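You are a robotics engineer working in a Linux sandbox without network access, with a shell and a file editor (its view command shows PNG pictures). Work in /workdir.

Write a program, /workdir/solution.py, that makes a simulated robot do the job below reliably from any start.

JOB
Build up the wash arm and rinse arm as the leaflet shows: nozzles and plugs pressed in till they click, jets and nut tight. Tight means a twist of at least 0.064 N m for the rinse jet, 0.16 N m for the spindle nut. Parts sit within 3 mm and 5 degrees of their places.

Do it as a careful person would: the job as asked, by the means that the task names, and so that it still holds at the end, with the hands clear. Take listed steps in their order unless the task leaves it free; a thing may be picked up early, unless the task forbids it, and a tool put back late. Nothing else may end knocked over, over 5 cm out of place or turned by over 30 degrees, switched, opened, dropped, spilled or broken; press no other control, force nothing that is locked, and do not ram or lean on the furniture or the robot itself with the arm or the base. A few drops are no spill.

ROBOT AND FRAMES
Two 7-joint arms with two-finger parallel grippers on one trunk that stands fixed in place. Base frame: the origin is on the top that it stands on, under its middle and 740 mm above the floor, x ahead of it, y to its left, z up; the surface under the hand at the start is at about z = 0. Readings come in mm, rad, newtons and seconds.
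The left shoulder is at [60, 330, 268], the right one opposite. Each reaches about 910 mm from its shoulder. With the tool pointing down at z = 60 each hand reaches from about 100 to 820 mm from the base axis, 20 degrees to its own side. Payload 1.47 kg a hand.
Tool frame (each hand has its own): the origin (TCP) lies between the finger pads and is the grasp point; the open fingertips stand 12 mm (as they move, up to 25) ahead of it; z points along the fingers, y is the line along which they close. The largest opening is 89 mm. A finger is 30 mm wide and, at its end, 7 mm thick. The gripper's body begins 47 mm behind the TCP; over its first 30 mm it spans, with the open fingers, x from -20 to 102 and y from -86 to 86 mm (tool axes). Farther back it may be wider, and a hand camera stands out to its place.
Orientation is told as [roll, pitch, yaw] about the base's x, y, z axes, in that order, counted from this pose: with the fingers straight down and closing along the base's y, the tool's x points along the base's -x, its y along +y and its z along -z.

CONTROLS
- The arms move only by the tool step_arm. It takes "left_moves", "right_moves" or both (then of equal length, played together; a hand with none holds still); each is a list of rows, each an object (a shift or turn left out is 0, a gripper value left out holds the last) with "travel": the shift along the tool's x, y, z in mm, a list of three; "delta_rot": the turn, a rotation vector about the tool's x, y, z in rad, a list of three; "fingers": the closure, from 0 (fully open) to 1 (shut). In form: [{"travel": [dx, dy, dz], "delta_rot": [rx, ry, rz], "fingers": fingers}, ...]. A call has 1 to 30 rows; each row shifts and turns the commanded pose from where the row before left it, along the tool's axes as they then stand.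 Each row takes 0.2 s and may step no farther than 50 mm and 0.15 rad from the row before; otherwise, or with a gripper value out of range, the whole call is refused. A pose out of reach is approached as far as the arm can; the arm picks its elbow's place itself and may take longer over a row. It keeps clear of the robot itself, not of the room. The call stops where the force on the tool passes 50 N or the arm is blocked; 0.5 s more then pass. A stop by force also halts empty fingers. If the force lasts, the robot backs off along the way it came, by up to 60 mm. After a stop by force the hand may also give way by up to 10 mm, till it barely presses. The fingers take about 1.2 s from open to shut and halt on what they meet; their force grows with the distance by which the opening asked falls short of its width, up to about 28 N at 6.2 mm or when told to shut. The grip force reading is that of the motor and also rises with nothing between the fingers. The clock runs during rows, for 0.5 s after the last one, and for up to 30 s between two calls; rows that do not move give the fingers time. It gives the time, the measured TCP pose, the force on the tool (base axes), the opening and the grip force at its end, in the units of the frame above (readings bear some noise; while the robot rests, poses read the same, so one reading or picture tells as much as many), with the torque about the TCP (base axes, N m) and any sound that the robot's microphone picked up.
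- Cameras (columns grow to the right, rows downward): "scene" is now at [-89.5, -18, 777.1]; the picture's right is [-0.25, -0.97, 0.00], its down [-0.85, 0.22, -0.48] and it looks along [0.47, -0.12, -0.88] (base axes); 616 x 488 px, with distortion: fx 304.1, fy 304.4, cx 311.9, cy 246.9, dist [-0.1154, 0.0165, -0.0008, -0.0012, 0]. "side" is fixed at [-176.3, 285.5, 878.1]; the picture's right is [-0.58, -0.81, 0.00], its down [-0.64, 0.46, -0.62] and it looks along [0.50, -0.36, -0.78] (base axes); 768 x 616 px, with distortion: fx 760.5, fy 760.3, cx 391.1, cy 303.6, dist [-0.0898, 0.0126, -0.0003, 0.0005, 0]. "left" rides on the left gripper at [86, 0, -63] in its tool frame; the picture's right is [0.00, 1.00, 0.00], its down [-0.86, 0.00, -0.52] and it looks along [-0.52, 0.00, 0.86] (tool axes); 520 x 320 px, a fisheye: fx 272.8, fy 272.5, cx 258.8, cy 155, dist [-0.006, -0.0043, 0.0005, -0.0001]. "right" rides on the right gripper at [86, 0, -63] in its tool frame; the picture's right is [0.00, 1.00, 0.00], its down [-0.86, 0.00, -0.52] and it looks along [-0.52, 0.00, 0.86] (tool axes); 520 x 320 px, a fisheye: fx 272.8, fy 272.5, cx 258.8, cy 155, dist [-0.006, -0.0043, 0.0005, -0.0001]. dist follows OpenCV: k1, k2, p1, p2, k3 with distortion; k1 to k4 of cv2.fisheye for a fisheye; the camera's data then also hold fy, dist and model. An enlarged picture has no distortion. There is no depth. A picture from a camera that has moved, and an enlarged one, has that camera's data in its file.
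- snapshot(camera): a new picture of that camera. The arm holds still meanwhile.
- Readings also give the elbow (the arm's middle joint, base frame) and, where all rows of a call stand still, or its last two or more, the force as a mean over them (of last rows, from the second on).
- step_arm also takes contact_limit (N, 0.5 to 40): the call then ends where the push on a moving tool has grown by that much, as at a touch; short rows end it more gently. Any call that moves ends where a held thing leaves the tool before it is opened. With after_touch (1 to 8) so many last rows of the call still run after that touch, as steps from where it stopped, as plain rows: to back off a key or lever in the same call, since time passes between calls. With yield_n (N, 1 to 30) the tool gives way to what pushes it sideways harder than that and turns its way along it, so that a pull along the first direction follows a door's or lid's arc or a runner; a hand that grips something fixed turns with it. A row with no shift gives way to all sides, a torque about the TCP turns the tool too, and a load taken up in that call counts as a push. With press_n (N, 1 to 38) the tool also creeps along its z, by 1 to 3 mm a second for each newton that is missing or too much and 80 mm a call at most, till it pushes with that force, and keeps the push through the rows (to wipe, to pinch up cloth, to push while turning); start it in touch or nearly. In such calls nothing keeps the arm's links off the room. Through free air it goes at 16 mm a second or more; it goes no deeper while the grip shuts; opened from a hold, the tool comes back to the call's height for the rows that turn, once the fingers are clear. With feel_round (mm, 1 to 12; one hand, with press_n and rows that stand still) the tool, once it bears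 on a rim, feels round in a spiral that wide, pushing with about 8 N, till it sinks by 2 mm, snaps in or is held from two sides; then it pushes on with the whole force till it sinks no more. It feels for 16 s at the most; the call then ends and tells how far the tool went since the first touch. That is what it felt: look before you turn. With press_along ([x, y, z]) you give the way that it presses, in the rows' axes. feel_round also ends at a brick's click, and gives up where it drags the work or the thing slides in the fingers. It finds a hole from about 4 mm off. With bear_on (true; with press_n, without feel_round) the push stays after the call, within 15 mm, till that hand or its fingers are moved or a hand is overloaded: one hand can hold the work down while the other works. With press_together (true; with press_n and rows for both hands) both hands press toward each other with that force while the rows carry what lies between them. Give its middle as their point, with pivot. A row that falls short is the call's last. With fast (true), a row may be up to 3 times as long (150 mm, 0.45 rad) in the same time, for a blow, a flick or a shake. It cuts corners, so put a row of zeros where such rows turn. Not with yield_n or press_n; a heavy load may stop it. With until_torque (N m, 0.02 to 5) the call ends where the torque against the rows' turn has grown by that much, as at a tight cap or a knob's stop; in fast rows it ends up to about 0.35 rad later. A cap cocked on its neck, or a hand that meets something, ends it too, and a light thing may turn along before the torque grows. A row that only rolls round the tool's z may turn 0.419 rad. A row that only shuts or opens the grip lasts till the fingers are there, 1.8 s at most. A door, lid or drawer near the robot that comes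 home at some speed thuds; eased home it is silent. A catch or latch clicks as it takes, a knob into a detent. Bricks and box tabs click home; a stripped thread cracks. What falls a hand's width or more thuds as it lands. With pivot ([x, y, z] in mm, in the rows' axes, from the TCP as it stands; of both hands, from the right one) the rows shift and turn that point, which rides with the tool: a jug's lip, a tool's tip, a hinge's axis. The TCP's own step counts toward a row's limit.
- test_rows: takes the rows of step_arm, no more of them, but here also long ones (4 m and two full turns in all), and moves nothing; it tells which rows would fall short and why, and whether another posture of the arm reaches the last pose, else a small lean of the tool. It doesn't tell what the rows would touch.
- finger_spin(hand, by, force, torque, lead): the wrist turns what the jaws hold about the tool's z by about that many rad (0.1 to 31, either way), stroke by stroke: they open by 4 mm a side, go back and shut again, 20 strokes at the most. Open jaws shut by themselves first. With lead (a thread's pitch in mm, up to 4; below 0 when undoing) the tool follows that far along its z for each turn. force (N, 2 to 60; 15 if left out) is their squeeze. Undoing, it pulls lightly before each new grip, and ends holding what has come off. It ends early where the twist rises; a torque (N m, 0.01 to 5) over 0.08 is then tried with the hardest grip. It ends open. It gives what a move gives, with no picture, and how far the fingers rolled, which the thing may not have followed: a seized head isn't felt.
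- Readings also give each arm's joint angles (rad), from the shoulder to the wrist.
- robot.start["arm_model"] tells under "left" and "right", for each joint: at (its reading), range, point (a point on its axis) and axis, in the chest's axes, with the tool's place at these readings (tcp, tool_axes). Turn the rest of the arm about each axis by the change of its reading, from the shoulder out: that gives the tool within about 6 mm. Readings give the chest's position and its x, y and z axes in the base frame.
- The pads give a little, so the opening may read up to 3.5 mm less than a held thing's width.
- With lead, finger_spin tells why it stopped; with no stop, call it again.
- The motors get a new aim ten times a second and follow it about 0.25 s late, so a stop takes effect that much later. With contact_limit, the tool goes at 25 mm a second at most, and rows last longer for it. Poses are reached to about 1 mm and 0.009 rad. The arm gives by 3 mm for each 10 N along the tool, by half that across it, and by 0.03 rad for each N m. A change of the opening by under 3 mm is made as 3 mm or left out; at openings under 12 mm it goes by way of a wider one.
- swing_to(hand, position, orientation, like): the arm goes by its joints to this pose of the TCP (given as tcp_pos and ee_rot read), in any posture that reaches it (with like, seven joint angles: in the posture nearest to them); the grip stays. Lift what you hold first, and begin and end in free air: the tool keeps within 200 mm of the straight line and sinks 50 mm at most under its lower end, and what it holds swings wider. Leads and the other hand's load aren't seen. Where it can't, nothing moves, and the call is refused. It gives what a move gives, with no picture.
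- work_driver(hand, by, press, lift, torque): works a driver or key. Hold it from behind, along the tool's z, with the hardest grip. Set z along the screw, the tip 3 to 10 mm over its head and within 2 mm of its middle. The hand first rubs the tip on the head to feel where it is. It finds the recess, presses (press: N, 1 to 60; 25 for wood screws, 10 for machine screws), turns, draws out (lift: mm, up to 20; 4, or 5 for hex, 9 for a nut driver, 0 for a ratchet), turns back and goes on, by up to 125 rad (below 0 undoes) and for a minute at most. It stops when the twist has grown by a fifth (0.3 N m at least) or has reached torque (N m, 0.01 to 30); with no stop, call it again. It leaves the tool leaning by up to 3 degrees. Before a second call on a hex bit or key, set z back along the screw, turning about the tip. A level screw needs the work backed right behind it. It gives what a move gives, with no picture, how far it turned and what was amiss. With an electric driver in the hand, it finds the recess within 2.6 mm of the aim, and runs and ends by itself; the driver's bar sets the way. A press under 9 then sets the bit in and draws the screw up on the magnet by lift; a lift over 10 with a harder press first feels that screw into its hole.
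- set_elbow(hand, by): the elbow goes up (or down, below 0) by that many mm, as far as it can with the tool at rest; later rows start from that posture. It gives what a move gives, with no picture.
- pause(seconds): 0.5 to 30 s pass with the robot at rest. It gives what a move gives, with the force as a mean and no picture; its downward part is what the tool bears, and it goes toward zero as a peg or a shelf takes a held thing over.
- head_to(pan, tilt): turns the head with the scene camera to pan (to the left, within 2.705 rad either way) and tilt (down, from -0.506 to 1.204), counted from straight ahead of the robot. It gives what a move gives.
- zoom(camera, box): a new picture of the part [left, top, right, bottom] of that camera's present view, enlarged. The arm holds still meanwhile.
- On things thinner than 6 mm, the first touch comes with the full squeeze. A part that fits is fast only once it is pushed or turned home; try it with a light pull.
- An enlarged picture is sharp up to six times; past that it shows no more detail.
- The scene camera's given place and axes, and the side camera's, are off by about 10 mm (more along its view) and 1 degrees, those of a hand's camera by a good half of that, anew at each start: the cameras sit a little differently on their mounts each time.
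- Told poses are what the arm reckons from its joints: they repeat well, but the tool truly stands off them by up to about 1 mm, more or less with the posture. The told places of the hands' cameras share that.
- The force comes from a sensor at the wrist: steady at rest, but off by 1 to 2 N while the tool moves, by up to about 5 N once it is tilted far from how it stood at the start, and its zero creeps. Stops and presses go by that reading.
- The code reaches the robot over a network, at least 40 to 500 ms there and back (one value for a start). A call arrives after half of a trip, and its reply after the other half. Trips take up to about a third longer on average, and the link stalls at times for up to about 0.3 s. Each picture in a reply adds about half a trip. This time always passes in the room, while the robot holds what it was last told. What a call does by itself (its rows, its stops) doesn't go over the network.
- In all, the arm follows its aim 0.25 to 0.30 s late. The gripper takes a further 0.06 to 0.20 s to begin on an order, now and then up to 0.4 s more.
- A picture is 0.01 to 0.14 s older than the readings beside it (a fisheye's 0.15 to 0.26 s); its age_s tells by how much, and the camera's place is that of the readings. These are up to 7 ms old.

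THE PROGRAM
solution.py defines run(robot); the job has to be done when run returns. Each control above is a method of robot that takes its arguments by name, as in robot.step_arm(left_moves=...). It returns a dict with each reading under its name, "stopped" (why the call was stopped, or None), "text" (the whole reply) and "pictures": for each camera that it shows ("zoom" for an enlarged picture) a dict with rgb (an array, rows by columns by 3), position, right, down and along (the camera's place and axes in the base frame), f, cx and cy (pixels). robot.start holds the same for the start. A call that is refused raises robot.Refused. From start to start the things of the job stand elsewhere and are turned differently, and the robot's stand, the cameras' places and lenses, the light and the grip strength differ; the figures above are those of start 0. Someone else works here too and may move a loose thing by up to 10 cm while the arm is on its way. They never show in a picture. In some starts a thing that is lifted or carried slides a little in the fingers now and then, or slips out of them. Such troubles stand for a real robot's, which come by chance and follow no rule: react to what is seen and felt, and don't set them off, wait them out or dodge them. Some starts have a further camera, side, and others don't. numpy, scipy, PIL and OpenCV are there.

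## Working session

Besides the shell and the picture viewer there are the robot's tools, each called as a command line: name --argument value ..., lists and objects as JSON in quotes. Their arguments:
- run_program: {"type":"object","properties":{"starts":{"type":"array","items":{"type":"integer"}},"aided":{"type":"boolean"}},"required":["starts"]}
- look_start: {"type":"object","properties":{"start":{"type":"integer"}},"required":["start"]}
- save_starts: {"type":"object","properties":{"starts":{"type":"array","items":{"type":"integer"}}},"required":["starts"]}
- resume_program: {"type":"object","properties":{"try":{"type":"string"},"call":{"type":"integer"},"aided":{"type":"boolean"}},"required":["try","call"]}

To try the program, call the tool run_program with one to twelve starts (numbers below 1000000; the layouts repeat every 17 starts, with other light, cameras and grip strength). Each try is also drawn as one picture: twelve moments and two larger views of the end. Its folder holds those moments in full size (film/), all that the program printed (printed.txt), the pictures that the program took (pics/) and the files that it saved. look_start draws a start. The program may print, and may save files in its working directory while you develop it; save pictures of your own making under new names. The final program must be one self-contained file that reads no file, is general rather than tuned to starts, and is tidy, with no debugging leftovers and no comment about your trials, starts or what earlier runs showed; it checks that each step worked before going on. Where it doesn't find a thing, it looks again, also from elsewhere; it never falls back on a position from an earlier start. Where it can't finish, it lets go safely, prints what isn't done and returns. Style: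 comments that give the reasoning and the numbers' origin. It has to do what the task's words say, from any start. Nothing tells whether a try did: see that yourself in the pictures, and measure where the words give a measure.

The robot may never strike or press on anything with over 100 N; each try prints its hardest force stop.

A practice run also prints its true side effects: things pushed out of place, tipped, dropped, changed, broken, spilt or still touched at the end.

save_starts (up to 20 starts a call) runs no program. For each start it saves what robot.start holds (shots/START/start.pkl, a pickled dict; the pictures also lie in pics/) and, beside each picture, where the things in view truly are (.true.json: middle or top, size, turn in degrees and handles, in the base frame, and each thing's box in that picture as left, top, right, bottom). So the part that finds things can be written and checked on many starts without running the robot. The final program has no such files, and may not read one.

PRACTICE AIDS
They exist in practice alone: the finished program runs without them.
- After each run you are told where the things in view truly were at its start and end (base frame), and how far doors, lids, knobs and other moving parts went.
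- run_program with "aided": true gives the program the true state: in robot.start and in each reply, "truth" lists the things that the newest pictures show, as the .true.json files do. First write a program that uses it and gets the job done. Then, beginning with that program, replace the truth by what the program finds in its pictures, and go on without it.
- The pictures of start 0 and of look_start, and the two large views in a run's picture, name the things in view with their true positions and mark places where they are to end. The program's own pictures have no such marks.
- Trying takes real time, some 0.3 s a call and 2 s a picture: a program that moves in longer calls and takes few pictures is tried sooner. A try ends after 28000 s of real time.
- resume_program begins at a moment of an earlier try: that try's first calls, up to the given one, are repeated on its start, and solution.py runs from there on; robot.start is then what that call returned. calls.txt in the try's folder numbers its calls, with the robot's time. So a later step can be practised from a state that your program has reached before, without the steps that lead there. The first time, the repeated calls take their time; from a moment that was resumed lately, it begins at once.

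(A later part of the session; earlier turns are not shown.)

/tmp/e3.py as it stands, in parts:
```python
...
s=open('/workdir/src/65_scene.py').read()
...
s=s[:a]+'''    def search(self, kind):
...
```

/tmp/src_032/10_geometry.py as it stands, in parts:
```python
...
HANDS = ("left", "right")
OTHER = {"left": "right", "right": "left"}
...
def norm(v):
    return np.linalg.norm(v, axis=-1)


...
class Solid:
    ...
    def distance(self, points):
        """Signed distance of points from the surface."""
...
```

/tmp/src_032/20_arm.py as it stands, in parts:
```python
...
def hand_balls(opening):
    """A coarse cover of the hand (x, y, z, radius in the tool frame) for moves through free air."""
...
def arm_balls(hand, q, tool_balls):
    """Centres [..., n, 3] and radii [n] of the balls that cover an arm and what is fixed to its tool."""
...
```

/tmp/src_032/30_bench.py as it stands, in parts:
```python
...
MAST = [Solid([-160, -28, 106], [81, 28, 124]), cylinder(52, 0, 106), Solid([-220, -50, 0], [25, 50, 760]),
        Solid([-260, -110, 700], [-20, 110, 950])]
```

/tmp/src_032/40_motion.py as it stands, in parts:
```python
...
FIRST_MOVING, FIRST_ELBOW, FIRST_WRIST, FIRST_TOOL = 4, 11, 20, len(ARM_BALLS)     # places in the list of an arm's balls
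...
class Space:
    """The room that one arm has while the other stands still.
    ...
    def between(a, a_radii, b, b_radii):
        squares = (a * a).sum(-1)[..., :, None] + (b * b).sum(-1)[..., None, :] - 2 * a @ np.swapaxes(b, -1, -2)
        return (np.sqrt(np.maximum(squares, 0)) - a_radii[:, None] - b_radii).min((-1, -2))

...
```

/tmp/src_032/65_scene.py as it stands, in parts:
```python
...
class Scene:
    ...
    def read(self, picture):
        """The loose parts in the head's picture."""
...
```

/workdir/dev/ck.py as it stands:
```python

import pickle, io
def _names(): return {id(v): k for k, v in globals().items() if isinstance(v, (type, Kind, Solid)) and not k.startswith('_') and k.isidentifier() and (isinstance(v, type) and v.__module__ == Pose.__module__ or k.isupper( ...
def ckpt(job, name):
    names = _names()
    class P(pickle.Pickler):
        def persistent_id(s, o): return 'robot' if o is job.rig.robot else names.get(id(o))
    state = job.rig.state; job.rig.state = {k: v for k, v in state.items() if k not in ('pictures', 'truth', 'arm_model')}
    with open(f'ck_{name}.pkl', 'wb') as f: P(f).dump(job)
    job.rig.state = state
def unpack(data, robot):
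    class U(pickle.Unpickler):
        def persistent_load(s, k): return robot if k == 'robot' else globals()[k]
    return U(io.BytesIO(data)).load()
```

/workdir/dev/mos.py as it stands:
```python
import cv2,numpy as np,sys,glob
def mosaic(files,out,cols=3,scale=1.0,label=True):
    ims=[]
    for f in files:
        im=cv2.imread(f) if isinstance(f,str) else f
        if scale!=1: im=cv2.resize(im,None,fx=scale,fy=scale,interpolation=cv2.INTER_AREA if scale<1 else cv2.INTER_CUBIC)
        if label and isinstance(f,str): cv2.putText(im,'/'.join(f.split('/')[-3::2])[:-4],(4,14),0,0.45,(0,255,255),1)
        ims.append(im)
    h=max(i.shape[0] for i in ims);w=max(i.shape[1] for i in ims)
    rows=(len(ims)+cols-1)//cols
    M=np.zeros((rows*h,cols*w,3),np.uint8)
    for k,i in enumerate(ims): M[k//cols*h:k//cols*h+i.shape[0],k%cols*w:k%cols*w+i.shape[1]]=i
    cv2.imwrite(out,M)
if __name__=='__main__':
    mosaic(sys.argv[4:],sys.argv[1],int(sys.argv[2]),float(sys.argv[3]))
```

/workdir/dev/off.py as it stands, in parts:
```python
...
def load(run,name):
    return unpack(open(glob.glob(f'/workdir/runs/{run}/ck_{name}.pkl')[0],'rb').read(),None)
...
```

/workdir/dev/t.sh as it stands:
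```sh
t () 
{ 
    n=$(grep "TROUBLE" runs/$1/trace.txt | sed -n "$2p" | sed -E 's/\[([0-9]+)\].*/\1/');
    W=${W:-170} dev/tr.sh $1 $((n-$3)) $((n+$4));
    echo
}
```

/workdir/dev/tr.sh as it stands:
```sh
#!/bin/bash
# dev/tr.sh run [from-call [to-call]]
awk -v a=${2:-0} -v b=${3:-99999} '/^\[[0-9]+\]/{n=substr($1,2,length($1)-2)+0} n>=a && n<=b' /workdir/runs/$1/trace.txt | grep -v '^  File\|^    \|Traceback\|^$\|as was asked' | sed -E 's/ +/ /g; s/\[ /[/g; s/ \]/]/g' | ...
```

```bash
cd /workdir; for s in 34 35 37 38 40 41 43 45 46 48 49 50; do echo "== $s: $(tail -n 1 runs/032_start$s/trace.txt)"; grep TROUBLE runs/032_start$s/trace.txt | cut -c1-150; done
```

```text
== 34: [1557] END t 2798.5 real 4663 cpu 106
[265] TROUBLE wash nozzle at +60 mm Dropped('stopped in row 1 (left hand): the held thing left the tool; the commanded pose is now the measured one') 
[328] TROUBLE wash nozzle at +60 mm Dropped('stopped (left hand): the held thing left the tool; the commanded pose is now the measured one') None
[592] TROUBLE wash nozzle at +140 mm Trouble("the wash nozzle isn't where it should be") None
== 35: [1346] END t 1795.5 real 2029 cpu 135
[301] TROUBLE bearing bush Trouble("the fingers didn't shut on the bearing bush") None
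[828] TROUBLE wash nozzle at -100 mm Trouble("the fingers didn't shut on the wash nozzle") None
[901] TROUBLE wash nozzle at -100 mm Trouble("the fingers didn't shut on the wash nozzle") None
[974] TROUBLE wash nozzle at -100 mm Trouble("the fingers didn't shut on the wash nozzle") None
[1040] TROUBLE wash nozzle at -100 mm Trouble("the fingers didn't shut on the wash nozzle") None
[1103] TROUBLE wash nozzle at -100 mm Trouble("the fingers didn't shut on the wash nozzle") None
[1172] TROUBLE wash nozzle at -100 mm Trouble("the fingers didn't shut on the wash nozzle") None
[1243] TROUBLE wash nozzle at -100 mm Trouble("the fingers didn't shut on the wash nozzle") None
[1317] TROUBLE wash nozzle at -100 mm Trouble("the fingers didn't shut on the wash nozzle") None
== 37: [1353] END t 2726.6 real 4681 cpu 78
== 38: [1473] END t 2586.6 real 4580 cpu 80
== 40: [1748] END t 2980.4 real 5032 cpu 154
[103] TROUBLE seal ring Trouble("the seal ring isn't round the spindle") None
[379] TROUBLE wash nozzle at +60 mm NoWay('the left arm has no room for a straight move') None
[410] TROUBLE wash nozzle at +60 mm NoWay('the left arm has no room for a straight move') None
[1082] TROUBLE end plug at +180 mm NoWay('the right arm has no posture for this') None
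[1106] TROUBLE end plug at +180 mm NoWay('the right arm has no posture for this') None
[1130] TROUBLE end plug at +180 mm NoWay('the right arm has no posture for this') None
[1155] TROUBLE end plug at +180 mm NoWay('the right arm has no posture for this') None
[1181] TROUBLE end plug at +180 mm NoWay('the right arm has no posture for this') None
[1209] TROUBLE end plug at +180 mm NoWay('the right arm has no posture for this') None
== 41: [1691] END t 2873.2 real 4999 cpu 110
[957] TROUBLE end plug at -180 mm Trouble('the end plug has slid in the fingers') None
[1443] TROUBLE rinse jet at -135 mm NoWay('the right arm finds no path') None
[1484] TROUBLE rinse jet at -135 mm Trouble("the fingers didn't shut on the rinse jet") None
== 43: [1916] END t 3304.7 real 5346 cpu 135
[917] TROUBLE end plug at -180 mm Trouble("the fingers didn't shut on the end plug") None
[1180] TROUBLE rinse arm Trouble("the manifold isn't where it was") None
[1299] TROUBLE rinse jet at +70 mm Trouble('the rinse jet came tight too early') None
[1640] TROUBLE rinse jet at -135 mm Trouble("the rinse jet isn't where it should be") None
[1709] TROUBLE rinse jet at -135 mm Trouble("the rinse jet isn't where it should be") None
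== 45: [2079] END t 3562.9 real 5378 cpu 158
[989] TROUBLE wash nozzle at -140 mm Trouble("the wash nozzle isn't where it should be") None
[1147] TROUBLE wash nozzle at -140 mm Trouble('no wash nozzle is to be had') None
[1307] TROUBLE wash nozzle at -140 mm Trouble('no wash nozzle is to be had') None
== 46: [1688] END t 3199.7 real 5238 cpu 134
[208] TROUBLE wash arm Trouble("the fingers didn't shut on the wash nozzle") None
[262] TROUBLE wash arm Dropped('stopped (left hand): the held thing left the tool; the commanded pose is now the measured one') None
[427] TROUBLE wash nozzle at +60 mm Dropped('stopped (left hand): the held thing left the tool; the commanded pose is now the measured one') None
[493] TROUBLE wash nozzle at +60 mm Dropped('stopped in row 7 (left hand): the held thing left the tool; the commanded pose is now the measured one') 
[867] TROUBLE wash nozzle at -60 mm NoWay('the left arm has no room for a straight move') None
== 48: [1662] END t 3037.8 real 5032 cpu 105
[395] TROUBLE wash nozzle at +60 mm Trouble("the fingers didn't shut on the wash nozzle") None
== 49: [1350] END t 2528.7 real 4382 cpu 77
== 50: [1808] END t 3218.3 real 5195 cpu 137
[312] TROUBLE bearing bush Trouble("the fingers didn't shut on the bearing bush") None
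[754] TROUBLE wash nozzle at -60 mm Trouble("stopped (left hand): the arm was blocked (arm near the robot's body); the commanded pose is now the measu
[1331] TROUBLE rinse jet at -70 mm Trouble("the fingers didn't shut on the rinse jet") None
[1388] TROUBLE rinse jet at -70 mm Trouble("the fingers didn't shut on the rinse jet") None
```

View /workdir/runs/032_start37/film.png

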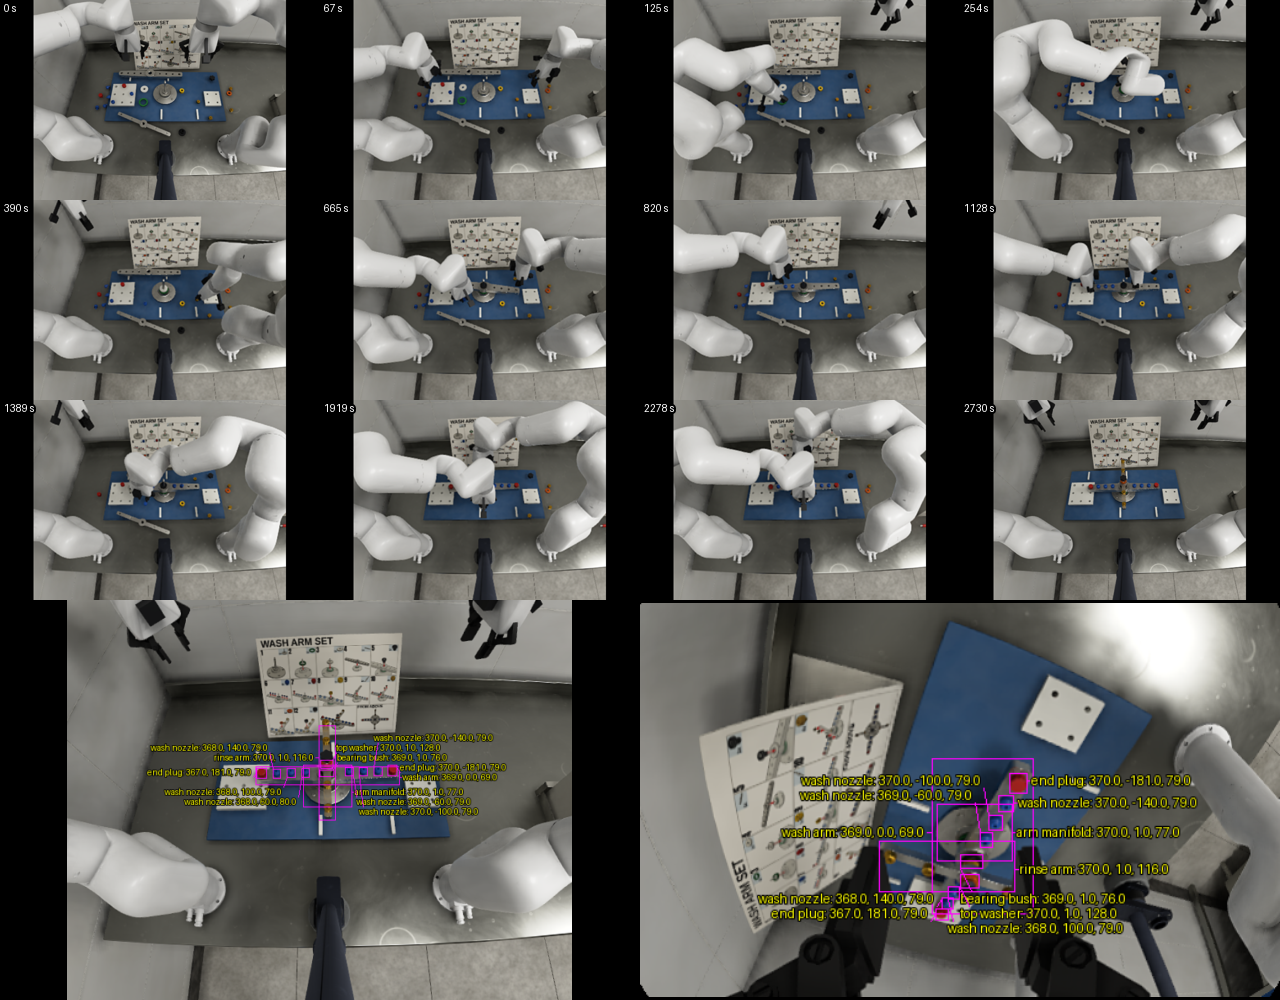

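```bash
cd /workdir; W=230 dev/tr.sh 032_start35 740 1045
```

```text
[742] lower 7.2 -> -6 True [0.32 0.36 -0.5] [-0.1 0.14 0.73]
[747] refit nozzle[405. 154.5 23.8] t0 a-120 s0.95 by [0.69 0.39 -0.] [0.02 -0.03 -0.08] 0.98 pic 111
[749] take right nozzle[405.7 154.8 23.7] t0 a-120 s0.95 lean 0.0 (0, 0, 20.8) spot [0. 0. 22.5] 32.8 1.68
[753] refit nozzle[405.7 154.8 23.7] t0 a-120 s0.95 by [-0.95 0.26 0.] [-0.09 -0.03 0.19] 0.9 pic 112
[755] touched False False 0.25 [0.05 -0.43 0.25]
[757] grip 20.5 20.8 28.2 [0.1 -0.78 -0.13]
[759] take left wash[320.9 49.2 69.] t0 a90 s0.81 lean 0.0 (0, 0, 35.7) spot [-178. 0. 18.04] 55.7 1.95
[762] take left wash[320.9 49.2 69.] t0 a90 s0.81 lean 0.0 (0, 0, 35.7) spot [-178. 0. 18.04] 55.7 1.95
[768] refit wash[320.9 49.2 69.] t0 a90 s0.81 by [-1.52 1.2 -0.] [-0.02 -0. 0.54] 0.87 pic 113
[772] touched False False -0.58 [0.43 0.13 -0.68]
[774] grip 36.0 35.7 27.3 [0.27 -0.9 0.54]
[774] swivel -0.5427824609806136
[777] in hand [-0.02 -0.24 0.31] [-0.01 0.1 0.] 0.93 w 20.5 pic 114
[777] refit wash[320.9 49.2 69.] t0 a90 s0.81 by [-1.43 0.82 0.] [-0. 0. -0.62] 0.88 pic 114
[779] lower 40.6 -> 15 False [-0.8 0. 15.44] [0.03 -0.1 -0.23]
[781] lower 15.3 -> 0 True [0.7 0.4 9.14] [0.23 0.5 0.27]
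[782] bear 4.3 [319.2 -10. 113.2] [0.21 0.15 3.29] 0.2 [-0.11 -0.23 0.7]
[783] bear 7.3 [319.4 -10.1 112.4] [-0.15 1.04 6.37] 0.1 [-0.27 0.46 2.54]
[784] bear 10 [319.1 -10. 111.7] [0.35 0.09 9.14] 0.1 [0.48 0.26 2.89]
[785] bear 10 [319.1 -10.1 111.7] [0.35 0.07 9.12] 0.1 [0.39 0.23 2.87]
[786] bear 10 [319. -10.1 111.7] [0.07 -0.4 10.17] 0.2 [0.31 0.23 3.01]
[787] bear 14.2 [318.5 -10.4 110.3] [-0.07 0.72 11.04] -0.1 [-0.29 1.05 4.76]
[788] bear 15.0 [318.4 -10.5 109.9] [0.34 0.95 14.34] 0.1 [0.23 -2.25 4.64]
[789] bear 18.3 [318.6 -10.2 109.4] [1.31 0.44 17.17] 0.1 [0.09 -0.32 5.77]
[790] bear 21.2 [318.6 -10.3 109.] [-0.04 0.16 20.72] 0.3 [-0.26 1.71 7.22]
[791] bear 24.7 [318.6 -10.5 108.8] [-1.5 0.41 24.18] 0.1 [-0.87 -0.98 8.56]
[792] bear 28.2 [318.6 -10.5 108.3] [0.68 -1.03 27.29] 0.9 [0.09 -0.55 8.89]
[793] >> heard: snap
[793] bear 31.3 [318.4 -10.6 104.5] [4.3 4.68 22.44] 0.0 [0.5 3.45 9.81]
[794] bear 0 [318.7 -9.8 105.6] [0.6 1.49 1.91] -2.3 [1.13 -1.97 2.85]
[800] ===== wash nozzle at -100 mm t 1147 real 1555 cpu 68 None
[811] inspect [171.03 373.63 18.4] [nozzle[171.6 373.9 18.4] t90 a-64 s0.95]
[811] take left nozzle[171.6 373.9 18.4] t90 a-64 s0.95 lean 56.0 (34, 0, 20.8) spot [-6. 0. 21.] 32.8 3.44
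[816] refit nozzle[171.6 373.9 18.4] t90 a-64 s0.95 by [-0.16 0.46 0.] [-0.01 -0.01 0.05] 0.99 pic 117
[826] touched False True 36.19 [-0.19 -0.11 36.19]
[828] grip 0.0 20.8 23.1 [0.09 -0.92 0.06]
[828] TROUBLE wash nozzle at -100 mm Trouble("the fingers didn't shut on the wash nozzle") None
[843] refit manifold[320.9 49.2 -0.] t0 a0 s0.80? by [-1.92 0.37 -0.] [0. -0. -0.18] 0.84 pic -1
[843] swing wash[320. 49.4 69.] t0 a90 s0.81 1.0215755215671336 0.8800600248128426
[843] survey manifold[320. 49.4 -0.] t0 a0 s0.80? [rinse[128.4 13.1 14.9] t1 a82 s0.86?, spacer[405.2 -115.3 16.] t0 a-4 s0.95, top[368.8 -208.1 12.] t0 a-0 s0.87?, nut[471.6 -211.6 26.8] t0 a14 s0.85?, jet[289.9 -306.7 11.] t180 
[850] refit manifold[320. 49.4 -0.] t0 a0 s0.80 by [0.39 0.48 -0.] [-0.03 0. 0.08] 0.78 pic 124
[859] on seat? [0.11 -1.96 11.98] nozzle[322.4 -52.3 93.7] t7 a93 s0.14? 0.0 pic 126
[869] REFUSED swing_to swing_to was refused: it found no way there; nothing moved
[871] REFUSED swing_to swing_to was refused: it found no way there; nothing moved
[872] REFUSED swing_to swing_to was refused: it found no way there; nothing moved
[874] REFUSED swing_to swing_to was refused: it found no way there; nothing moved
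[875] REFUSED swing_to swing_to was refused: it found no way there; nothing moved
[877] REFUSED swing_to swing_to was refused: it found no way there; nothing moved
[878] REFUSED swing_to swing_to was refused: it found no way there; nothing moved
[879] REFUSED swing_to swing_to was refused: it found no way there; nothing moved
[880] REFUSED swing_to swing_to was refused: it found no way there; nothing moved
[883] inspect [171.03 373.55 18.4] [nozzle[171.6 374.1 18.4] t90 a-64 s0.96]
[883] take left nozzle[171.6 374.1 18.4] t90 a-64 s0.96 lean 56.0 (34, 0, 20.8) spot [-6. 0. 21.] 32.8 3.45
[889] refit nozzle[171.6 374.1 18.4] t90 a-64 s0.96 by [-0. 0.16 0.] [-0. -0. -0.05] 0.99 pic 130
[899] touched False True 35.3 [0.04 -0.22 35.3]
[901] grip 0.0 20.8 23.1 [0.18 -0.75 0.21]
[901] TROUBLE wash nozzle at -100 mm Trouble("the fingers didn't shut on the wash nozzle") None
[917] refit manifold[320.2 49.6 -0.] t0 a0 s0.80? by [-1.16 -0.14 -0.] [0. -0. -0.21] 0.82 pic -1
[917] swing wash[319.6 49.5 69.] t0 a91 s0.81 -0.1838507175534622 0.8821812703634044
[917] survey manifold[319.6 49.5 -0.] t0 a0 s0.80? [rinse[128.4 13. 14.9] t1 a82 s0.86?, spacer[405.2 -115.3 16.] t0 a-4 s0.95, top[368.8 -208. 12.] t0 a-0 s0.87?, nozzle[371.5 418.6 10.4] t90 a-22 s0.85?, nut[471.6 -211.5 26.8] t
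[924] refit manifold[319.6 49.5 -0.] t0 a0 s0.80 by [-0.02 0.27 -0.] [-0.01 -0. 0.14] 0.71 pic 137
[931] on seat? [1.94 2.57 3.08] nozzle[323.6 -47.7 84.9] t7 a92 s0.13? 0.0 pic 139
[941] REFUSED swing_to swing_to was refused: it found no way there; nothing moved
[943] REFUSED swing_to swing_to was refused: it found no way there; nothing moved
[944] REFUSED swing_to swing_to was refused: it found no way there; nothing moved
[946] REFUSED swing_to swing_to was refused: it found no way there; nothing moved
[948] REFUSED swing_to swing_to was refused: it found no way there; nothing moved
[950] REFUSED swing_to swing_to was refused: it found no way there; nothing moved
[951] REFUSED swing_to swing_to was refused: it found no way there; nothing moved
[952] REFUSED swing_to swing_to was refused: it found no way there; nothing moved
[953] REFUSED swing_to swing_to was refused: it found no way there; nothing moved
[956] inspect [171.03 373.63 18.4] [nozzle[171.6 374.1 18.4] t90 a-64 s0.96]
[956] take left nozzle[171.6 374.1 18.4] t90 a-64 s0.96 lean 56.0 (34, 0, 20.8) spot [-6. -0. 21.] 32.8 3.58
[962] refit nozzle[171.6 374.1 18.4] t90 a-64 s0.96 by [-0.17 0.06 0.] [-0.02 -0.01 0.29] 0.99 pic 143
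[972] touched False True 36.65 [-0.11 0.06 36.65]
[974] grip 0.0 20.8 22.9 [0.16 -0.71 0.39]
[974] TROUBLE wash nozzle at -100 mm Trouble("the fingers didn't shut on the wash nozzle") None
[981] swing off left [-0.1 0.1 0.45 2.03 1.55 -0.56 0.29] -> [0.42 0. 0.05 2.08 1.51 0.12 0.16] got [-0.04 0. 0.51 2.08 1.52 0.12 0.15]
[990] refit manifold[319.6 49.7 -0.] t0 a0 s0.80? by [-0.59 -0.13 -0.] [0. -0. -0.17] 0.83 pic -1
[990] swing wash[319.3 49.6 69.] t0 a91 s0.81 -0.17212052359242858 0.8820390139231545
[990] survey manifold[319.3 49.6 -0.] t0 a0 s0.80? [rinse[128.4 13.1 14.8] t1 a82 s0.86?, spacer[405.2 -115.3 16.] t0 a-4 s0.95, top[368.8 -208. 12.] t0 a-0 s0.87?, nut[471.6 -211.6 26.8] t0 a13 s0.85?, jet[217.1 -333.2 11.] t180 
[997] refit manifold[319.3 49.6 -0.] t0 a0 s0.80 by [1.1 0.28 -0.] [-0.02 0. 0.05] 0.78 pic 150
[1010] on seat? [1.66 1.06 9.45] nozzle[323.4 -49.1 91.2] t5 a85 s0.13? 0.0 pic 152
[1022] inspect [170.77 373.96 18.41] [nozzle[171.5 373.9 18.4] t90 a-64 s0.95]
[1022] take left nozzle[171.5 373.9 18.4] t90 a-64 s0.95 lean 56.0 (34, 0, 20.8) spot [-6. -0. 21.] 32.8 4.15
[1028] refit nozzle[171.5 373.9 18.4] t90 a-64 s0.95 by [0.03 0.28 0.] [-0.02 -0.01 0.27] 0.99 pic 156
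[1038] touched False True 36.15 [-0.5 0.08 36.15]
[1040] grip 0.0 20.8 22.6 [0.21 -0.76 0.27]
[1040] TROUBLE wash nozzle at -100 mm Trouble("the fingers didn't shut on the wash nozzle") None
```

```bash
cd /workdir; cat dev/off.py dev/pics.py dev/where.py dev/resume.sh
```

```text
# offline helpers: exec(open('/workdir/dev/off.py').read())
import glob,pickle,sys,time,json
sys.path.insert(0,'/workdir/dev')
from mos import mosaic
exec(''.join(open(f).read() for f in sorted(glob.glob('/workdir/src/*.py'))))
np.set_printoptions(precision=2,suppress=True,linewidth=170)
class Log:
    def __init__(s,run):
        s.dir=glob.glob(f'/workdir/runs/{run}')[0]; s.L=pickle.load(open(s.dir+'/log.pkl','rb'))
        s.files=sorted(glob.glob(s.dir+'/pics/*_zoom.png'),key=lambda f:int(f.split('/')[-1].split('_')[0]))[-len(s.L):]
        s.bench=Pose(*s.L[-1]['bench'])
    def __getitem__(s,i):
        e=s.L[i]; raw=cv2.imread(s.files[i])[...,::-1]
        p=Picture(cv2.GaussianBlur(raw.astype(np.float32),(0,0),0.9)/e['white'].astype(np.float32),Pose(*e['pose']),e['f'],e['centre'])
        p.hidden=cv2.imdecode(e['hidden'],0); p.meta=e; p.index=i; return p
    def pano(s,k=1):
        i=[j for j,e in enumerate(s.L) if e['name']=='scene'][1+6*k:7+6*k]
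        return overhead([s[j] for j in i],s.bench.p+[-280,-630,0],s.bench.p+[260,620,0],1.4)
def bgr(p,gain=1.0): return (p.rgb[...,::-1]*gain).clip(0,255).astype(np.uint8).copy()
def truth(start): return json.load(open(f'/workdir/shots/{start%17}/pics/000_scene.true.json'))['things']
class Stub: pass
def draw(p,parts,gain=1.3,im=None,text=True):
    im=bgr(p,gain) if im is None else im
    for a in parts:
        for f in a.kind.features:
            if f.facing and f.facing*(unit(p.pose.p-a.pose.p)@a.pose.z)<0.2: continue
            X,n=outline(p,f,a.pose,3)
            for u,v in p.project(X).round().astype(int):
                if 0<=u<im.shape[1] and 0<=v<im.shape[0]: im[v,u]=(255,0,255)
        u,v=p.project(a.pose.p).astype(int)
        if text: cv2.putText(im,f'{a.kind.name.split()[-1][:3]} {a.tilt():.0f} {a.share:.2f}',(u-25,v-int(min(a.kind.radius,25)*p.scale(a.pose.p))-2),0,0.4,(0,255,255),1)
    return im
def scene_of(L):
    e=Stub(); e.bench=L.bench; e.bounds=lambda:Eyes.bounds(e); S=Scene(None,e); S.fixtures=[x.moved(L.bench) for x in (*RACKS.values(), *RESTS, MAT, TABLE)]; return S
exec(open('/workdir/dev/ck.py').read())
def load(run,name):
    return unpack(open(glob.glob(f'/workdir/runs/{run}/ck_{name}.pkl')[0],'rb').read(),None)
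def why(job,part,ways):
    P=job.planner; G=list(P.grasps(part,ways)); print('geometric',len(G),[(g.way.pitch,round(g.way.tilt),round(np.degrees(angle_between(g.tool().z,-UP)))) for g in G][:14])
    for h in HANDS:
        for g in G[:6]:
            sp=job.rig.space(h,hand_balls(g.opening),alone=True); q=postures(h,g.tool()); n0=len(q)
            q=q[(np.abs(q[:, 0]) < 2.6) & (np.abs(q[:, 2]) < 2.4) & (q[:, 3] > 0.55)]
            c=sp.clearance(q,True) if len(q) else [-99]; hov=sp.above(g.approach())
            print(h,n0,len(q),'best clear %.0f'%np.max(c),q[np.argmax(c)] if len(q) else '', 'hover',hov.p-g.tool().p,'entry',sp.entry([hov,g.approach(),g.tool()],job.rig.joints(h))[1])
# usage: dev/pics.py size run:i,j,k run:...   -> /tmp/v.png
exec(open('/workdir/dev/off.py').read())
size=int(sys.argv[1]); ims=[]
for a in sys.argv[2:]:
    run,idx=a.split(':'); L=Log(run)
    for i in idx.split(','):
        p=L[int(i)]; im=cv2.resize(bgr(p,1.15),(size,size),interpolation=cv2.INTER_AREA); cv2.putText(im,f'{run[9:]}:{i}',(3,14),0,0.5,(0,255,255),1); ims.append(im)
n=min(len(ims),1600//size); ims+=[ims[0]*0]*(-len(ims)%n)
cv2.imwrite('/tmp/v.png',np.vstack([np.hstack(ims[k:k+n]) for k in range(0,len(ims),n)]))
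# usage: dev/where.py run name [cond on p]
import pickle,sys,numpy as np
M=pickle.load(open(f'/workdir/runs/{sys.argv[1]}/moves.pkl','rb')); last={}; T=0
for m in M:
    t=m[3].get('truth'); T=m[3].get('time_s',T)
    for th in (t if isinstance(t,list) else t['things']) if t else []:
        p=th['centre']
        if p is not None and sys.argv[2] in th['name'] and eval(sys.argv[3] if len(sys.argv)>3 else '1'):
            s=str(np.round(p))
            if s not in last: print(m[0],round(T),s,th['yaw'],th['tilt']); last[s]=1
#!/bin/bash
# dev/resume.sh run ckpt bodyfile : builds solution.py that unpacks the checkpoint into `job` and runs the body
cd /workdir && { echo "import base64"; echo "CK = '$(base64 -w0 runs/$1/ck_$2.pkl)'"; echo "def run(robot):"; echo "    job = unpack(base64.b64decode(CK), robot); CALLS[0] = $2; rig, scene, hands = job.rig, job.scene, job.hands"; echo "    if not hasattr(rig, 'axes'): rig.axes = {h: rig.pose(h).R for h in HANDS}"; echo "    try:"; sed 's/^/        /' $3; echo "    except Exception as e:"; echo "        say(traceback.format_exc()); print('FAIL', repr(e)); ckpt(job, 'fail')"; echo "    save_log()"; } > /tmp/runfile.py && dev/build.sh /tmp/runfile.py
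```

```bash
cd /workdir; cat > /tmp/a.py <<'EOF'
exec(open('/workdir/dev/off.py').read())
M=pickle.load(open('/workdir/runs/032_start35/moves.pkl','rb'))
for m in M:
    if 811<=m[0]<=830:
        r=m[3]
        if 'left_tcp_pos' in r:
            q=np.array(r['left_joint angles']); c,rad=arm_balls('left',q,hand_balls(r['left_gripper_width']))
            d=norm(c[FIRST_WRIST:,None]-c[None,:FIRST_ELBOW])-rad[FIRST_WRIST:,None]-rad[None,:FIRST_ELBOW]
            i,j=np.unravel_index(d.argmin(),d.shape)
            print(m[0],m[1],len(m[2].get('left_moves',[])),r['left_tcp_pos'],q,r.get('stopped'),round(d.min()),i+FIRST_WRIST,j,[k for k in r if not k.startswith(('left_','right_','chest','head'))])
EOF
python3 /tmp/a.py; sed -n 815,830p runs/032_start35/calls.txt | cut -c1-250
```

```text
812 step_arm 1 [170.8, 411.1, 92.9] [ 0.2  -0.51 -0.57  2.88  2.73 -0.74 -1.57] None 18 28 4 ['stopped', 'time_s', "left joints allow a turn about the tool's z of", 'truth']
813 swing_to 0 [156.6, 440.9, 123.9] [ 0.02  0.08  0.16  2.75  2.6  -1.01 -0.58] None 28 40 2 ['stopped', 'time_s', 'truth']
814 swing_to 0 [177.6, 360.6, 96.9] [-0.05  0.64  0.8   2.6   2.48 -1.27  0.37] None 22 40 2 ['stopped', 'time_s', 'truth']
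815 step_arm 1 [177.7, 361.0, 97.0] [-0.06  0.64  0.8   2.6   2.48 -1.27  0.37] None 23 40 2 ['stopped', 'time_s', "left joints allow a turn about the tool's z of", 'truth']
817 step_arm 8 [177.5, 361.6, 71.1] [-0.01  0.73  0.73  2.58  2.42 -1.23  0.44] None 17 40 1 ['stopped', 'time_s', 'left hand out of reach, approached as far as the arm can', "left joints allow a turn about the tool's z of", 'truth']
818 step_arm 3 [177.4, 361.7, 71.3] [-0.01  0.73  0.73  2.58  2.42 -1.23  0.44] None 17 40 1 ['stopped', 'time_s', 'left hand out of reach, approached as far as the arm can', "left joints allow a turn about the tool's z of", 'truth']
819 step_arm 3 [177.4, 361.6, 71.3] [-0.01  0.73  0.73  2.58  2.42 -1.23  0.44] None 17 40 1 ['stopped', 'time_s', 'left hand out of reach, approached as far as the arm can', "left joints allow a turn about the tool's z of", 'truth']
820 step_arm 3 [177.4, 361.6, 71.3] [-0.01  0.73  0.73  2.58  2.42 -1.23  0.44] None 17 40 1 ['stopped', 'time_s', 'left hand out of reach, approached as far as the arm can', "left joints allow a turn about the tool's z of", 'truth']
821 step_arm 3 [177.4, 361.6, 71.3] [-0.01  0.73  0.73  2.58  2.42 -1.23  0.44] None 17 40 1 ['stopped', 'time_s', 'left hand out of reach, approached as far as the arm can', "left joints allow a turn about the tool's z of", 'truth']
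822 step_arm 16 [177.4, 361.6, 71.3] [-0.01  0.73  0.73  2.58  2.42 -1.23  0.44] None 17 40 1 ['stopped', 'time_s', "left joints allow a turn about the tool's z of", 'truth']
823 step_arm 5 [177.4, 361.6, 71.3] [-0.01  0.73  0.73  2.58  2.42 -1.23  0.44] None 17 40 1 ['stopped', 'time_s', 'left hand out of reach, approached as far as the arm can', "left joints allow a turn about the tool's z of", 'truth']
824 step_arm 5 [177.4, 361.6, 71.3] [-0.01  0.73  0.73  2.58  2.42 -1.23  0.44] None 17 40 1 ['stopped', 'time_s', 'left hand out of reach, approached as far as the arm can', "left joints allow a turn about the tool's z of", 'truth']
825 step_arm 5 [177.4, 361.6, 71.3] [-0.01  0.73  0.73  2.58  2.42 -1.23  0.44] None 17 40 1 ['stopped', 'time_s', 'left hand out of reach, approached as far as the arm can', "left joints allow a turn about the tool's z of", 'truth']
826 step_arm 5 [177.4, 361.6, 71.3] [-0.01  0.73  0.73  2.58  2.42 -1.23  0.44] None 17 40 1 ['stopped', 'time_s', 'left hand out of reach, approached as far as the arm can', "left joints allow a turn about the tool's z of", 'truth']
827 step_arm 1 [177.4, 361.6, 71.2] [-0.01  0.73  0.73  2.58  2.42 -1.23  0.44] None 30 40 1 ['stopped', 'time_s', "left joints allow a turn about the tool's z of", 'truth']
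828 step_arm 1 [177.4, 361.6, 71.2] [-0.01  0.73  0.73  2.58  2.42 -1.23  0.44] None 30 40 1 ['stopped', 'time_s', "left joints allow a turn about the tool's z of", 'truth']
829 step_arm 1 [177.4, 361.7, 71.2] [-0.01  0.73  0.73  2.58  2.42 -1.23  0.44] None 17 40 1 ['stopped', 'time_s', "left joints allow a turn about the tool's z of", 'truth']
830 step_arm 4 [177.1, 361.5, 90.7] [-0.04  0.66  0.78  2.6   2.47 -1.26  0.39] None 20 40 1 ['stopped', 'time_s', "left joints allow a turn about the tool's z of", 'truth']
815 1171.4 s step_arm
816 1172.2 s step_arm
817 1176.0 s step_arm
818 1176.8 s step_arm
819 1177.6 s step_arm
820 1178.4 s step_arm
821 1179.2 s step_arm
822 1180.6 s step_arm
823 1181.3 s step_arm
824 1182.8 s step_arm
825 1184.1 s step_arm
826 1185.7 s step_arm
827 1187.6 s swing_to
828 1189.1 s swing_to
829 1190.7 s swing_to
830 1192.2 s swing_to
```

```bash
cd /workdir; cat > /tmp/a.py <<'EOF'
exec(open('/workdir/dev/off.py').read())
import collections
ok=collections.defaultdict(lambda:999)
for f in sorted(glob.glob('/workdir/runs/03[0-2]_start*/moves.pkl')):
    M=pickle.load(open(f,'rb')); last=-9
    for m in M:
        r=m[3]
        if 'left_tcp_pos' not in r: continue
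        for h in HANDS:
            if not (h+'_moves' in m[2] or m[2].get('hand')==h): continue
            q=np.array(r[h+'_joint angles']); c,rad=arm_balls(h,q,hand_balls(r[h+'_gripper_width']))
            d=norm(c[FIRST_WRIST:,None]-c[None,:FIRST_ELBOW])-rad[FIRST_WRIST:,None]-rad[None,:FIRST_ELBOW]
            i,j=np.unravel_index(d.argmin(),d.shape)
            keys=[k for k in r if 'out of reach' in k and h in k]
            st=r.get('stopped') or ''
            if keys or 'blocked' in st:
                if m[0]>last+12:
                    o=OTHER[h]; c2,r2=arm_balls(o,np.array(r[o+'_joint angles']),hand_balls(r[o+'_gripper_width']))
                    print(f.split('/')[-2],m[0],h,m[1],r[h+'_tcp_pos'],q,'own',round(d.min()),i+FIRST_WRIST,j,'other',round(Space.between(c[4:],rad[4:],c2,r2)),'mast',[round((s.distance(c[4:])-rad[4:]).min()) for s in MAST],[r[k] for k in keys],st[:70])
                last=m[0]
            elif m[0]>last+6:
                for jj in range(FIRST_ELBOW):
                    for grp,sl in (('wrist',slice(0,FIRST_TOOL-FIRST_WRIST)),('tool',slice(FIRST_TOOL-FIRST_WRIST,None))):
                        ok[(grp,jj)]=min(ok[(grp,jj)],d[sl,jj].min())
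print({k:round(v) for k,v in ok.items()})
EOF
python3 /tmp/a.py; grep -c REFUSED runs/032_*/trace.txt
```

```text
030_start4 503 left step_arm [196.5, 305.8, 96.6] [-0.19 -0.51 -0.28  2.96 -2.88 -0.66  1.45] own 16 36 2 other 391 mast [210, 210, 137, 214] ["row 2 (row 2: the arm would meet the robot's body; short by 4.0 mm and 0.052 rad)"] 
032_start34 1251 right step_arm [195.2, -352.3, 120.8] [ 0.45 -0.48 -0.28  2.83  2.85 -0.83  1.8 ] own 17 40 2 other 396 mast [215, 207, 151, 262] ["row 4 (row 4: the arm would meet the robot's body; short by 8.0 mm and 0.14 rad)"] 
032_start35 817 left step_arm [177.5, 361.6, 71.1] [-0.01  0.73  0.73  2.58  2.42 -1.23  0.44] own 17 40 1 other 336 mast [120, 155, 146, 356] ["row 6 (row 6: the arm would meet the robot's body; short by 4.0 mm and 0.0 rad)"] 
032_start35 881 left step_arm [189.8, 400.9, 103.0] [ 0.22 -0.4  -0.11  2.89  2.71 -0.75  2.43] own 18 36 2 other 400 mast [210, 204, 146, 232] ["row 1 (row 1: the arm would meet the robot's body; short by 13.0 mm and 0.052 rad)"] 
032_start35 963 left step_arm [177.6, 361.5, 71.6] [ 0.    0.74  0.74  2.58  2.42 -1.24  0.45] own 17 40 1 other 333 mast [118, 153, 146, 356] ["row 6 (row 6: the arm would meet the robot's body; short by 4.0 mm and 0.0 rad)"] 
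032_start35 1029 left step_arm [177.4, 361.7, 72.0] [-0.    0.73  0.74  2.58  2.42 -1.23  0.44] own 16 40 1 other 333 mast [118, 153, 146, 355] ["row 6 (row 6: the arm would meet the robot's body; short by 5.0 mm and 0.0 rad)"] 
032_start35 1092 left step_arm [177.9, 361.5, 70.7] [ 0.01  0.73  0.73  2.58  2.42 -1.23  0.43] own 17 40 1 other 336 mast [118, 153, 146, 355] ["row 7 (row 7: the arm would meet the robot's body; short by 4.0 mm and 0.0 rad)"] 
032_start35 1161 left step_arm [178.0, 361.3, 69.7] [-0.    0.74  0.74  2.58  2.42 -1.23  0.44] own 17 40 1 other 335 mast [118, 153, 146, 356] ["row 7 (row 7: the arm would meet the robot's body; short by 5.0 mm and 0.0 rad)"] 
032_start35 1223 left step_arm [190.4, 347.8, 109.5] [ 0.54 -0.4  -0.34  2.82  2.85 -0.81  2.52] own 15 36 2 other 410 mast [219, 210, 155, 258] ["row 2 (row 2: the arm would meet the robot's body; short by 16.0 mm and 0.105 rad)"] 
032_start35 1296 left step_arm [191.3, 344.3, 100.4] [ 0.55 -0.43 -0.38  2.85  2.85 -0.76  2.52] own 14 36 2 other 409 mast [219, 210, 156, 264] ["row 2 (row 2: the arm would meet the robot's body; short by 8.0 mm and 0.07 rad)"] 
032_start41 1470 right step_arm [172.5, -299.5, 104.6] [ 0.33 -0.77  0.39  3.02  0.02  1.32 -0.51] own 24 38 1 other 401 mast [198, 205, 148, 218] ["row 12 (row 12: the arm would meet the robot's body; short by 5.0 mm and 0.017 rad)"] 
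032_start43 906 left step_arm [148.7, 204.8, 70.9] [-0.17  0.51 -0.32  2.82 -2.31 -0.94 -0.28] own 14 36 1 other 400 mast [163, 168, 150, 333] ["row 5 (row 5: the arm would meet the robot's body; short by 3.0 mm and 0.0 rad)"] 
032_start50 747 left step_arm [180.5, 263.7, 56.1] [-0.45 -0.12  0.34  2.87 -2.69 -0.6   0.53] own 21 36 1 other 409 mast [165, 180, 158, 214] ["row 11 (row 11: the arm would meet the robot's body; short by 4.0 mm and 0.0 rad)"] 
032_start50 1326 right step_arm [191.0, -335.7, 51.3] [ 0.67 -0.31 -0.53  2.92  2.82 -0.51 -1.66] own 14 27 4 other 416 mast [224, 214, 161, 257] ["row 1 (row 1: the arm would meet the robot's body; short by 7.0 mm and 0.0 rad)"] 
032_start50 1367 right step_arm [193.2, -334.0, 118.9] [ 0.46 -0.51 -0.29  2.84  2.92 -0.81  1.49] own 17 40 2 other 406 mast [216, 207, 152, 267] ["row 1 (row 1: the arm would meet the robot's body; short by 1.0 mm and 0.052 rad)"] 
032_start50 1425 right step_arm [198.9, -353.9, 120.1] [-0.51 -0.36 -0.07  2.79 -2.92 -0.82 -2.1 ] own 18 36 2 other 403 mast [218, 224, 145, 193] ["row 7 (row 7: the arm would meet the robot's body; short by 4.0 mm and 0.07 rad)"] 
{('wrist', 0): 71, ('tool', 0): 22, ('wrist', 1): 51, ('tool', 1): 16, ('wrist', 2): 41, ('tool', 2): 12, ('wrist', 3): 32, ('tool', 3): 12, ('wrist', 4): 12, ('tool', 4): 10, ('wrist', 5): 21, ('tool', 5): 13, ('wrist', 6): 11, ('tool', 6): 5, ('wrist', 7): 8, ('tool', 7): 35, ('wrist', 8): 32, ('tool', 8): 82, ('wrist', 9): 50, ('tool', 9): 78, ('wrist', 10): 90, ('tool', 10): 97}
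runs/032_start34/trace.txt:7
runs/032_start35/trace.txt:50
runs/032_start37/trace.txt:3
runs/032_start38/trace.txt:3
runs/032_start40/trace.txt:4
runs/032_start41/trace.txt:34
runs/032_start43/trace.txt:13
runs/032_start45/trace.txt:18
runs/032_start46/trace.txt:5
runs/032_start48/trace.txt:5
runs/032_start49/trace.txt:4
runs/032_start50/trace.txt:6
```

```bash
cd /workdir; . dev/t.sh; echo 40; W=200 t 032_start40 1 30 0;  W=200 t 032_start40 2 22 0;  W=200 t 032_start40 3 12 0; W=200 t 032_start40 4 45 0; W=200 dev/tr.sh 032_start40 1083 1260 | grep -v 'survey\|refit man\|swing\|bear'
```

```text
40
[80] inspect [250.93 77.71 12.] [seal[251.9 77.8 12.3] t0 a0 s0.96]
[80] take left seal[251.9 77.8 12.3] t0 a0 s0.96 lean 48.0 (-48, 0, 54) spot [-13. -0. 20.74] 66 3.01
[87] refit seal[251.9 77.8 12.3] t0 a0 s0.96 by [-0.03 0.07 -0.02] [-0. 0.04 -2.21] 0.95 pic 29
[89] touched False False -0.55 [-0.55 -0.24 -0.55]
[91] grip 49.3 54 0.7 [0. -0.64 1.12]
[94] >> heard: thud
[96] in hand [0.92 0.36 1.73] [-0. 0.41 -0.] 0.34 w 48.7 pic 30
[96] slid? [1.41 0.39 0.49] [-0.02 11.3 -0.02] 0.4
[96] refit manifold[369.6 -49.9 -0.] t0 a0 s0.81 by [0.94 0.06 -0.] [-0. -0. -0.25] 0.95 pic 30
[98] lower 149.5 -> 113.4 False [-0.78 -0.59 112.76] [0.14 -0.43 0.]
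[101] lower 113.0 -> 20 False [0.52 -0.69 19.56] [0.14 -0.63 -0.1]
[103] TROUBLE seal ring Trouble("the seal ring isn't round the spindle") None

[358] in hand [-0.51 -0.02 -0.83] [-0. -0.34 -0.] 0.95 w 20.4 pic 74
[361] lower 59.1 -> 8 False [0.11 -1. 8.6] [0.2 -0.16 0.08]
[363] lower 8.7 -> -6 True [0.31 -0. -1.1] [0.5 -0.26 0.78]
[373] inspect [289.99 70.3 18.4] [nozzle[290.3 70.2 18.4] t90 a150 s0.98]
[373] take left nozzle[290.3 70.2 18.4] t90 a150 s0.98 lean 34.0 (-56, 0, 20.8) spot [1.5 -0. 22.5] 32.8 2.85
[379] refit nozzle[290.3 70.2 18.4] t90 a150 s0.98 by [0.2 -0. -0.] [-0.05 -0.08 -0.21] 0.92 pic 77
[379] TROUBLE wash nozzle at +60 mm NoWay('the left arm has no room for a straight move') None

[404] on seat? [0.63 3.65 2.8] nozzle[370.1 13.9 84.5] t9 a84 s0.17? 0.0 pic 86
[404] take left nozzle[290.5 70.2 18.4] t90 a150 s0.98 lean 34.0 (-56, 0, 20.8) spot [1.5 0. 22.5] 32.8 2.96
[410] refit nozzle[290.5 70.2 18.4] t90 a150 s0.98 by [0.36 -0.26 0.] [-0.04 -0.08 -0.05] 0.93 pic 88
[410] TROUBLE wash nozzle at +60 mm NoWay('the left arm has no room for a straight move') None

[1038] refit wash[369.6 -49.4 69.] t0 a90 s0.74 by [-0.97 0.5 -0.] [-0.01 -0. 0.21] 0.83 pic 161
[1042] touched False False -0.0 [0.04 0.44 -0.]
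[1044] grip 36.1 35.7 27.8 [0.41 -0.75 1.34]
[1044] swivel -0.2057136951617073
[1047] in hand [0.21 0.29 0.68] [0. -0.15 -0.] 0.89 w 24.4 pic 162
[1047] refit wash[369.6 -49.4 69.] t0 a90 s0.74 by [-1.01 -1.35 0.] [-0.01 0. 0.08] 0.99 pic 162
[1050] lower 40.6 -> 15 False [-0.01 -0.13 14.72] [-0.48 0.31 -0.03]
[1051] lower 14.7 -> 0 True [-0.11 0.47 2.82] [-0.08 -0.09 0.57]
[1052] bear 4.6 [369.9 -230.5 107.5] [0.15 0.2 3.99] 0.2 [0.14 -1.09 3.6]
[1053] bear 8.0 [369.9 -230.8 107.4] [-0.03 0.03 7.04] 0.5 [-0.3 2.04 6.89]
[1054] bear 11.0 [369.6 -230.8 107.1] [0.01 -0.41 10.9] 0.8 [0.12 -0.28 10.36]
[1055] bear 14.9 [369.4 -231. 107.] [-0.24 0.9 14.57] 0.8 [-0.68 1.39 14.91]
[1056] bear 18.6 [369.2 -230.8 106.4] [0.04 -1.12 18.32] 1.2 [-0.91 0.83 18.19]
[1057] bear 22.3 [369.3 -231.2 105.9] [0.71 1.38 20.72] 0.1 [0.33 0. 20.99]
[1058] >> heard: snap
[1058] bear 24.7 [369.4 -230.9 105.5] [0.25 -0.29 23.02] -0.3 [-0.06 -1.17 22.27]
[1059] bear 0 [370. -230.5 106.9] [0. -0.09 3.88] -1.9 [1.2 -1.65 6.47]
[1060] bear 0 [369.8 -230.5 106.9] [0.77 0.58 -1.11] -1.7 [2.36 -0.66 0.41]
[1066] ===== end plug at +180 mm t 1575 real 2226 cpu 85 None
[1078] inspect [253.97 184.84 20.1] [plug[254.9 184.9 20.1] t90 a170 s0.95]
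[1082] take right plug[254.9 184.9 20.1] t90 a170 s0.95 lean 30.0 (-60, 0, 25) spot [1. -0. 20.] 37 2.83
[1082] TROUBLE end plug at +180 mm NoWay('the right arm has no posture for this') None

[1104] on seat? [1.75 2.66 3.62] plug[369.4 133.2 87.4] t8 a85 s0.18? 0.0 pic 173
[1105] take right plug[254.9 184.9 20.1] t90 a170 s0.95 lean 30.0 (-60, 0, 25) spot [1. -0. 20.] 37 2.83
[1106] TROUBLE end plug at +180 mm NoWay('the right arm has no posture for this') None
[1128] on seat? [0.75 3.01 12.22] plug[368.8 133.4 96.1] t6 a92 s0.20? 0.0 pic 183
[1129] take right plug[254.9 184.9 20.1] t90 a170 s0.95 lean 30.0 (-60, 0, 25) spot [1. -0. 20.] 37 3.24
[1130] TROUBLE end plug at +180 mm NoWay('the right arm has no posture for this') None
[1152] on seat? [3.99 -2.11 8.22] plug[372.2 128.1 92.1] t4 a80 s0.24? 0.0 pic 193
[1154] take right plug[254.9 184.9 20.1] t90 a170 s0.95 lean 30.0 (-60, 0, 25) spot [1. -0. 20.] 37 3.43
[1155] TROUBLE end plug at +180 mm NoWay('the right arm has no posture for this') None
[1178] on seat? [2.38 -0.75 6.86] plug[370.3 129.4 90.8] t17 a87 s0.25? 0.0 pic 203
[1180] take right plug[254.9 184.9 20.1] t90 a170 s0.95 lean 30.0 (-60, 0, 25) spot [1. -0. 20.] 37 2.85
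[1181] TROUBLE end plug at +180 mm NoWay('the right arm has no posture for this') None
[1206] on seat? [1.31 -2.78 1.45] plug[369.1 127.8 85.4] t8 a93 s0.18? 0.0 pic 213
[1208] take right plug[254.9 184.9 20.1] t90 a170 s0.95 lean 30.0 (-60, 0, 25) spot [1. -0. 20.] 37 2.98
[1209] TROUBLE end plug at +180 mm NoWay('the right arm has no posture for this') None
[1235] on seat? [1.39 -2.84 1.33] plug[369.1 127.4 85.1] t3 a95 s0.24? 0.0 pic 223
[1236] take right plug[254.9 184.9 20.1] t90 a170 s0.95 lean 30.0 (-60, 0, 25) spot [1. -0. 20.] 37 3.29
[1240] refit plug[254.9 184.9 20.1] t90 a170 s0.95 by [0.55 0.12 0.] [0. -0.01 0.29] 0.85 pic 225
[1243] touched False True -1.45 [-0.06 -0.27 -0.35]
[1245] grip 24.9 25 27.9 [0.17 -0.14 -0.58]
[1247] put down at [230.04 220.32 25.75]
[1256] in hand [-0.37 0.16 -1.06] [0. 0.09 -0.] 0.69 w 24.9 pic 226
[1256] slid? [0.96 0.1 -2.45] [0. -0.1 0.] 0.74
[1257] lower 49.8 -> 8 False [-0.24 -0. 7.52] [0.07 -0.32 0.39]
[1258] lower 7.5 -> -6 True [-0.14 0.3 -0.78] [0.37 -0.02 0.69]
```

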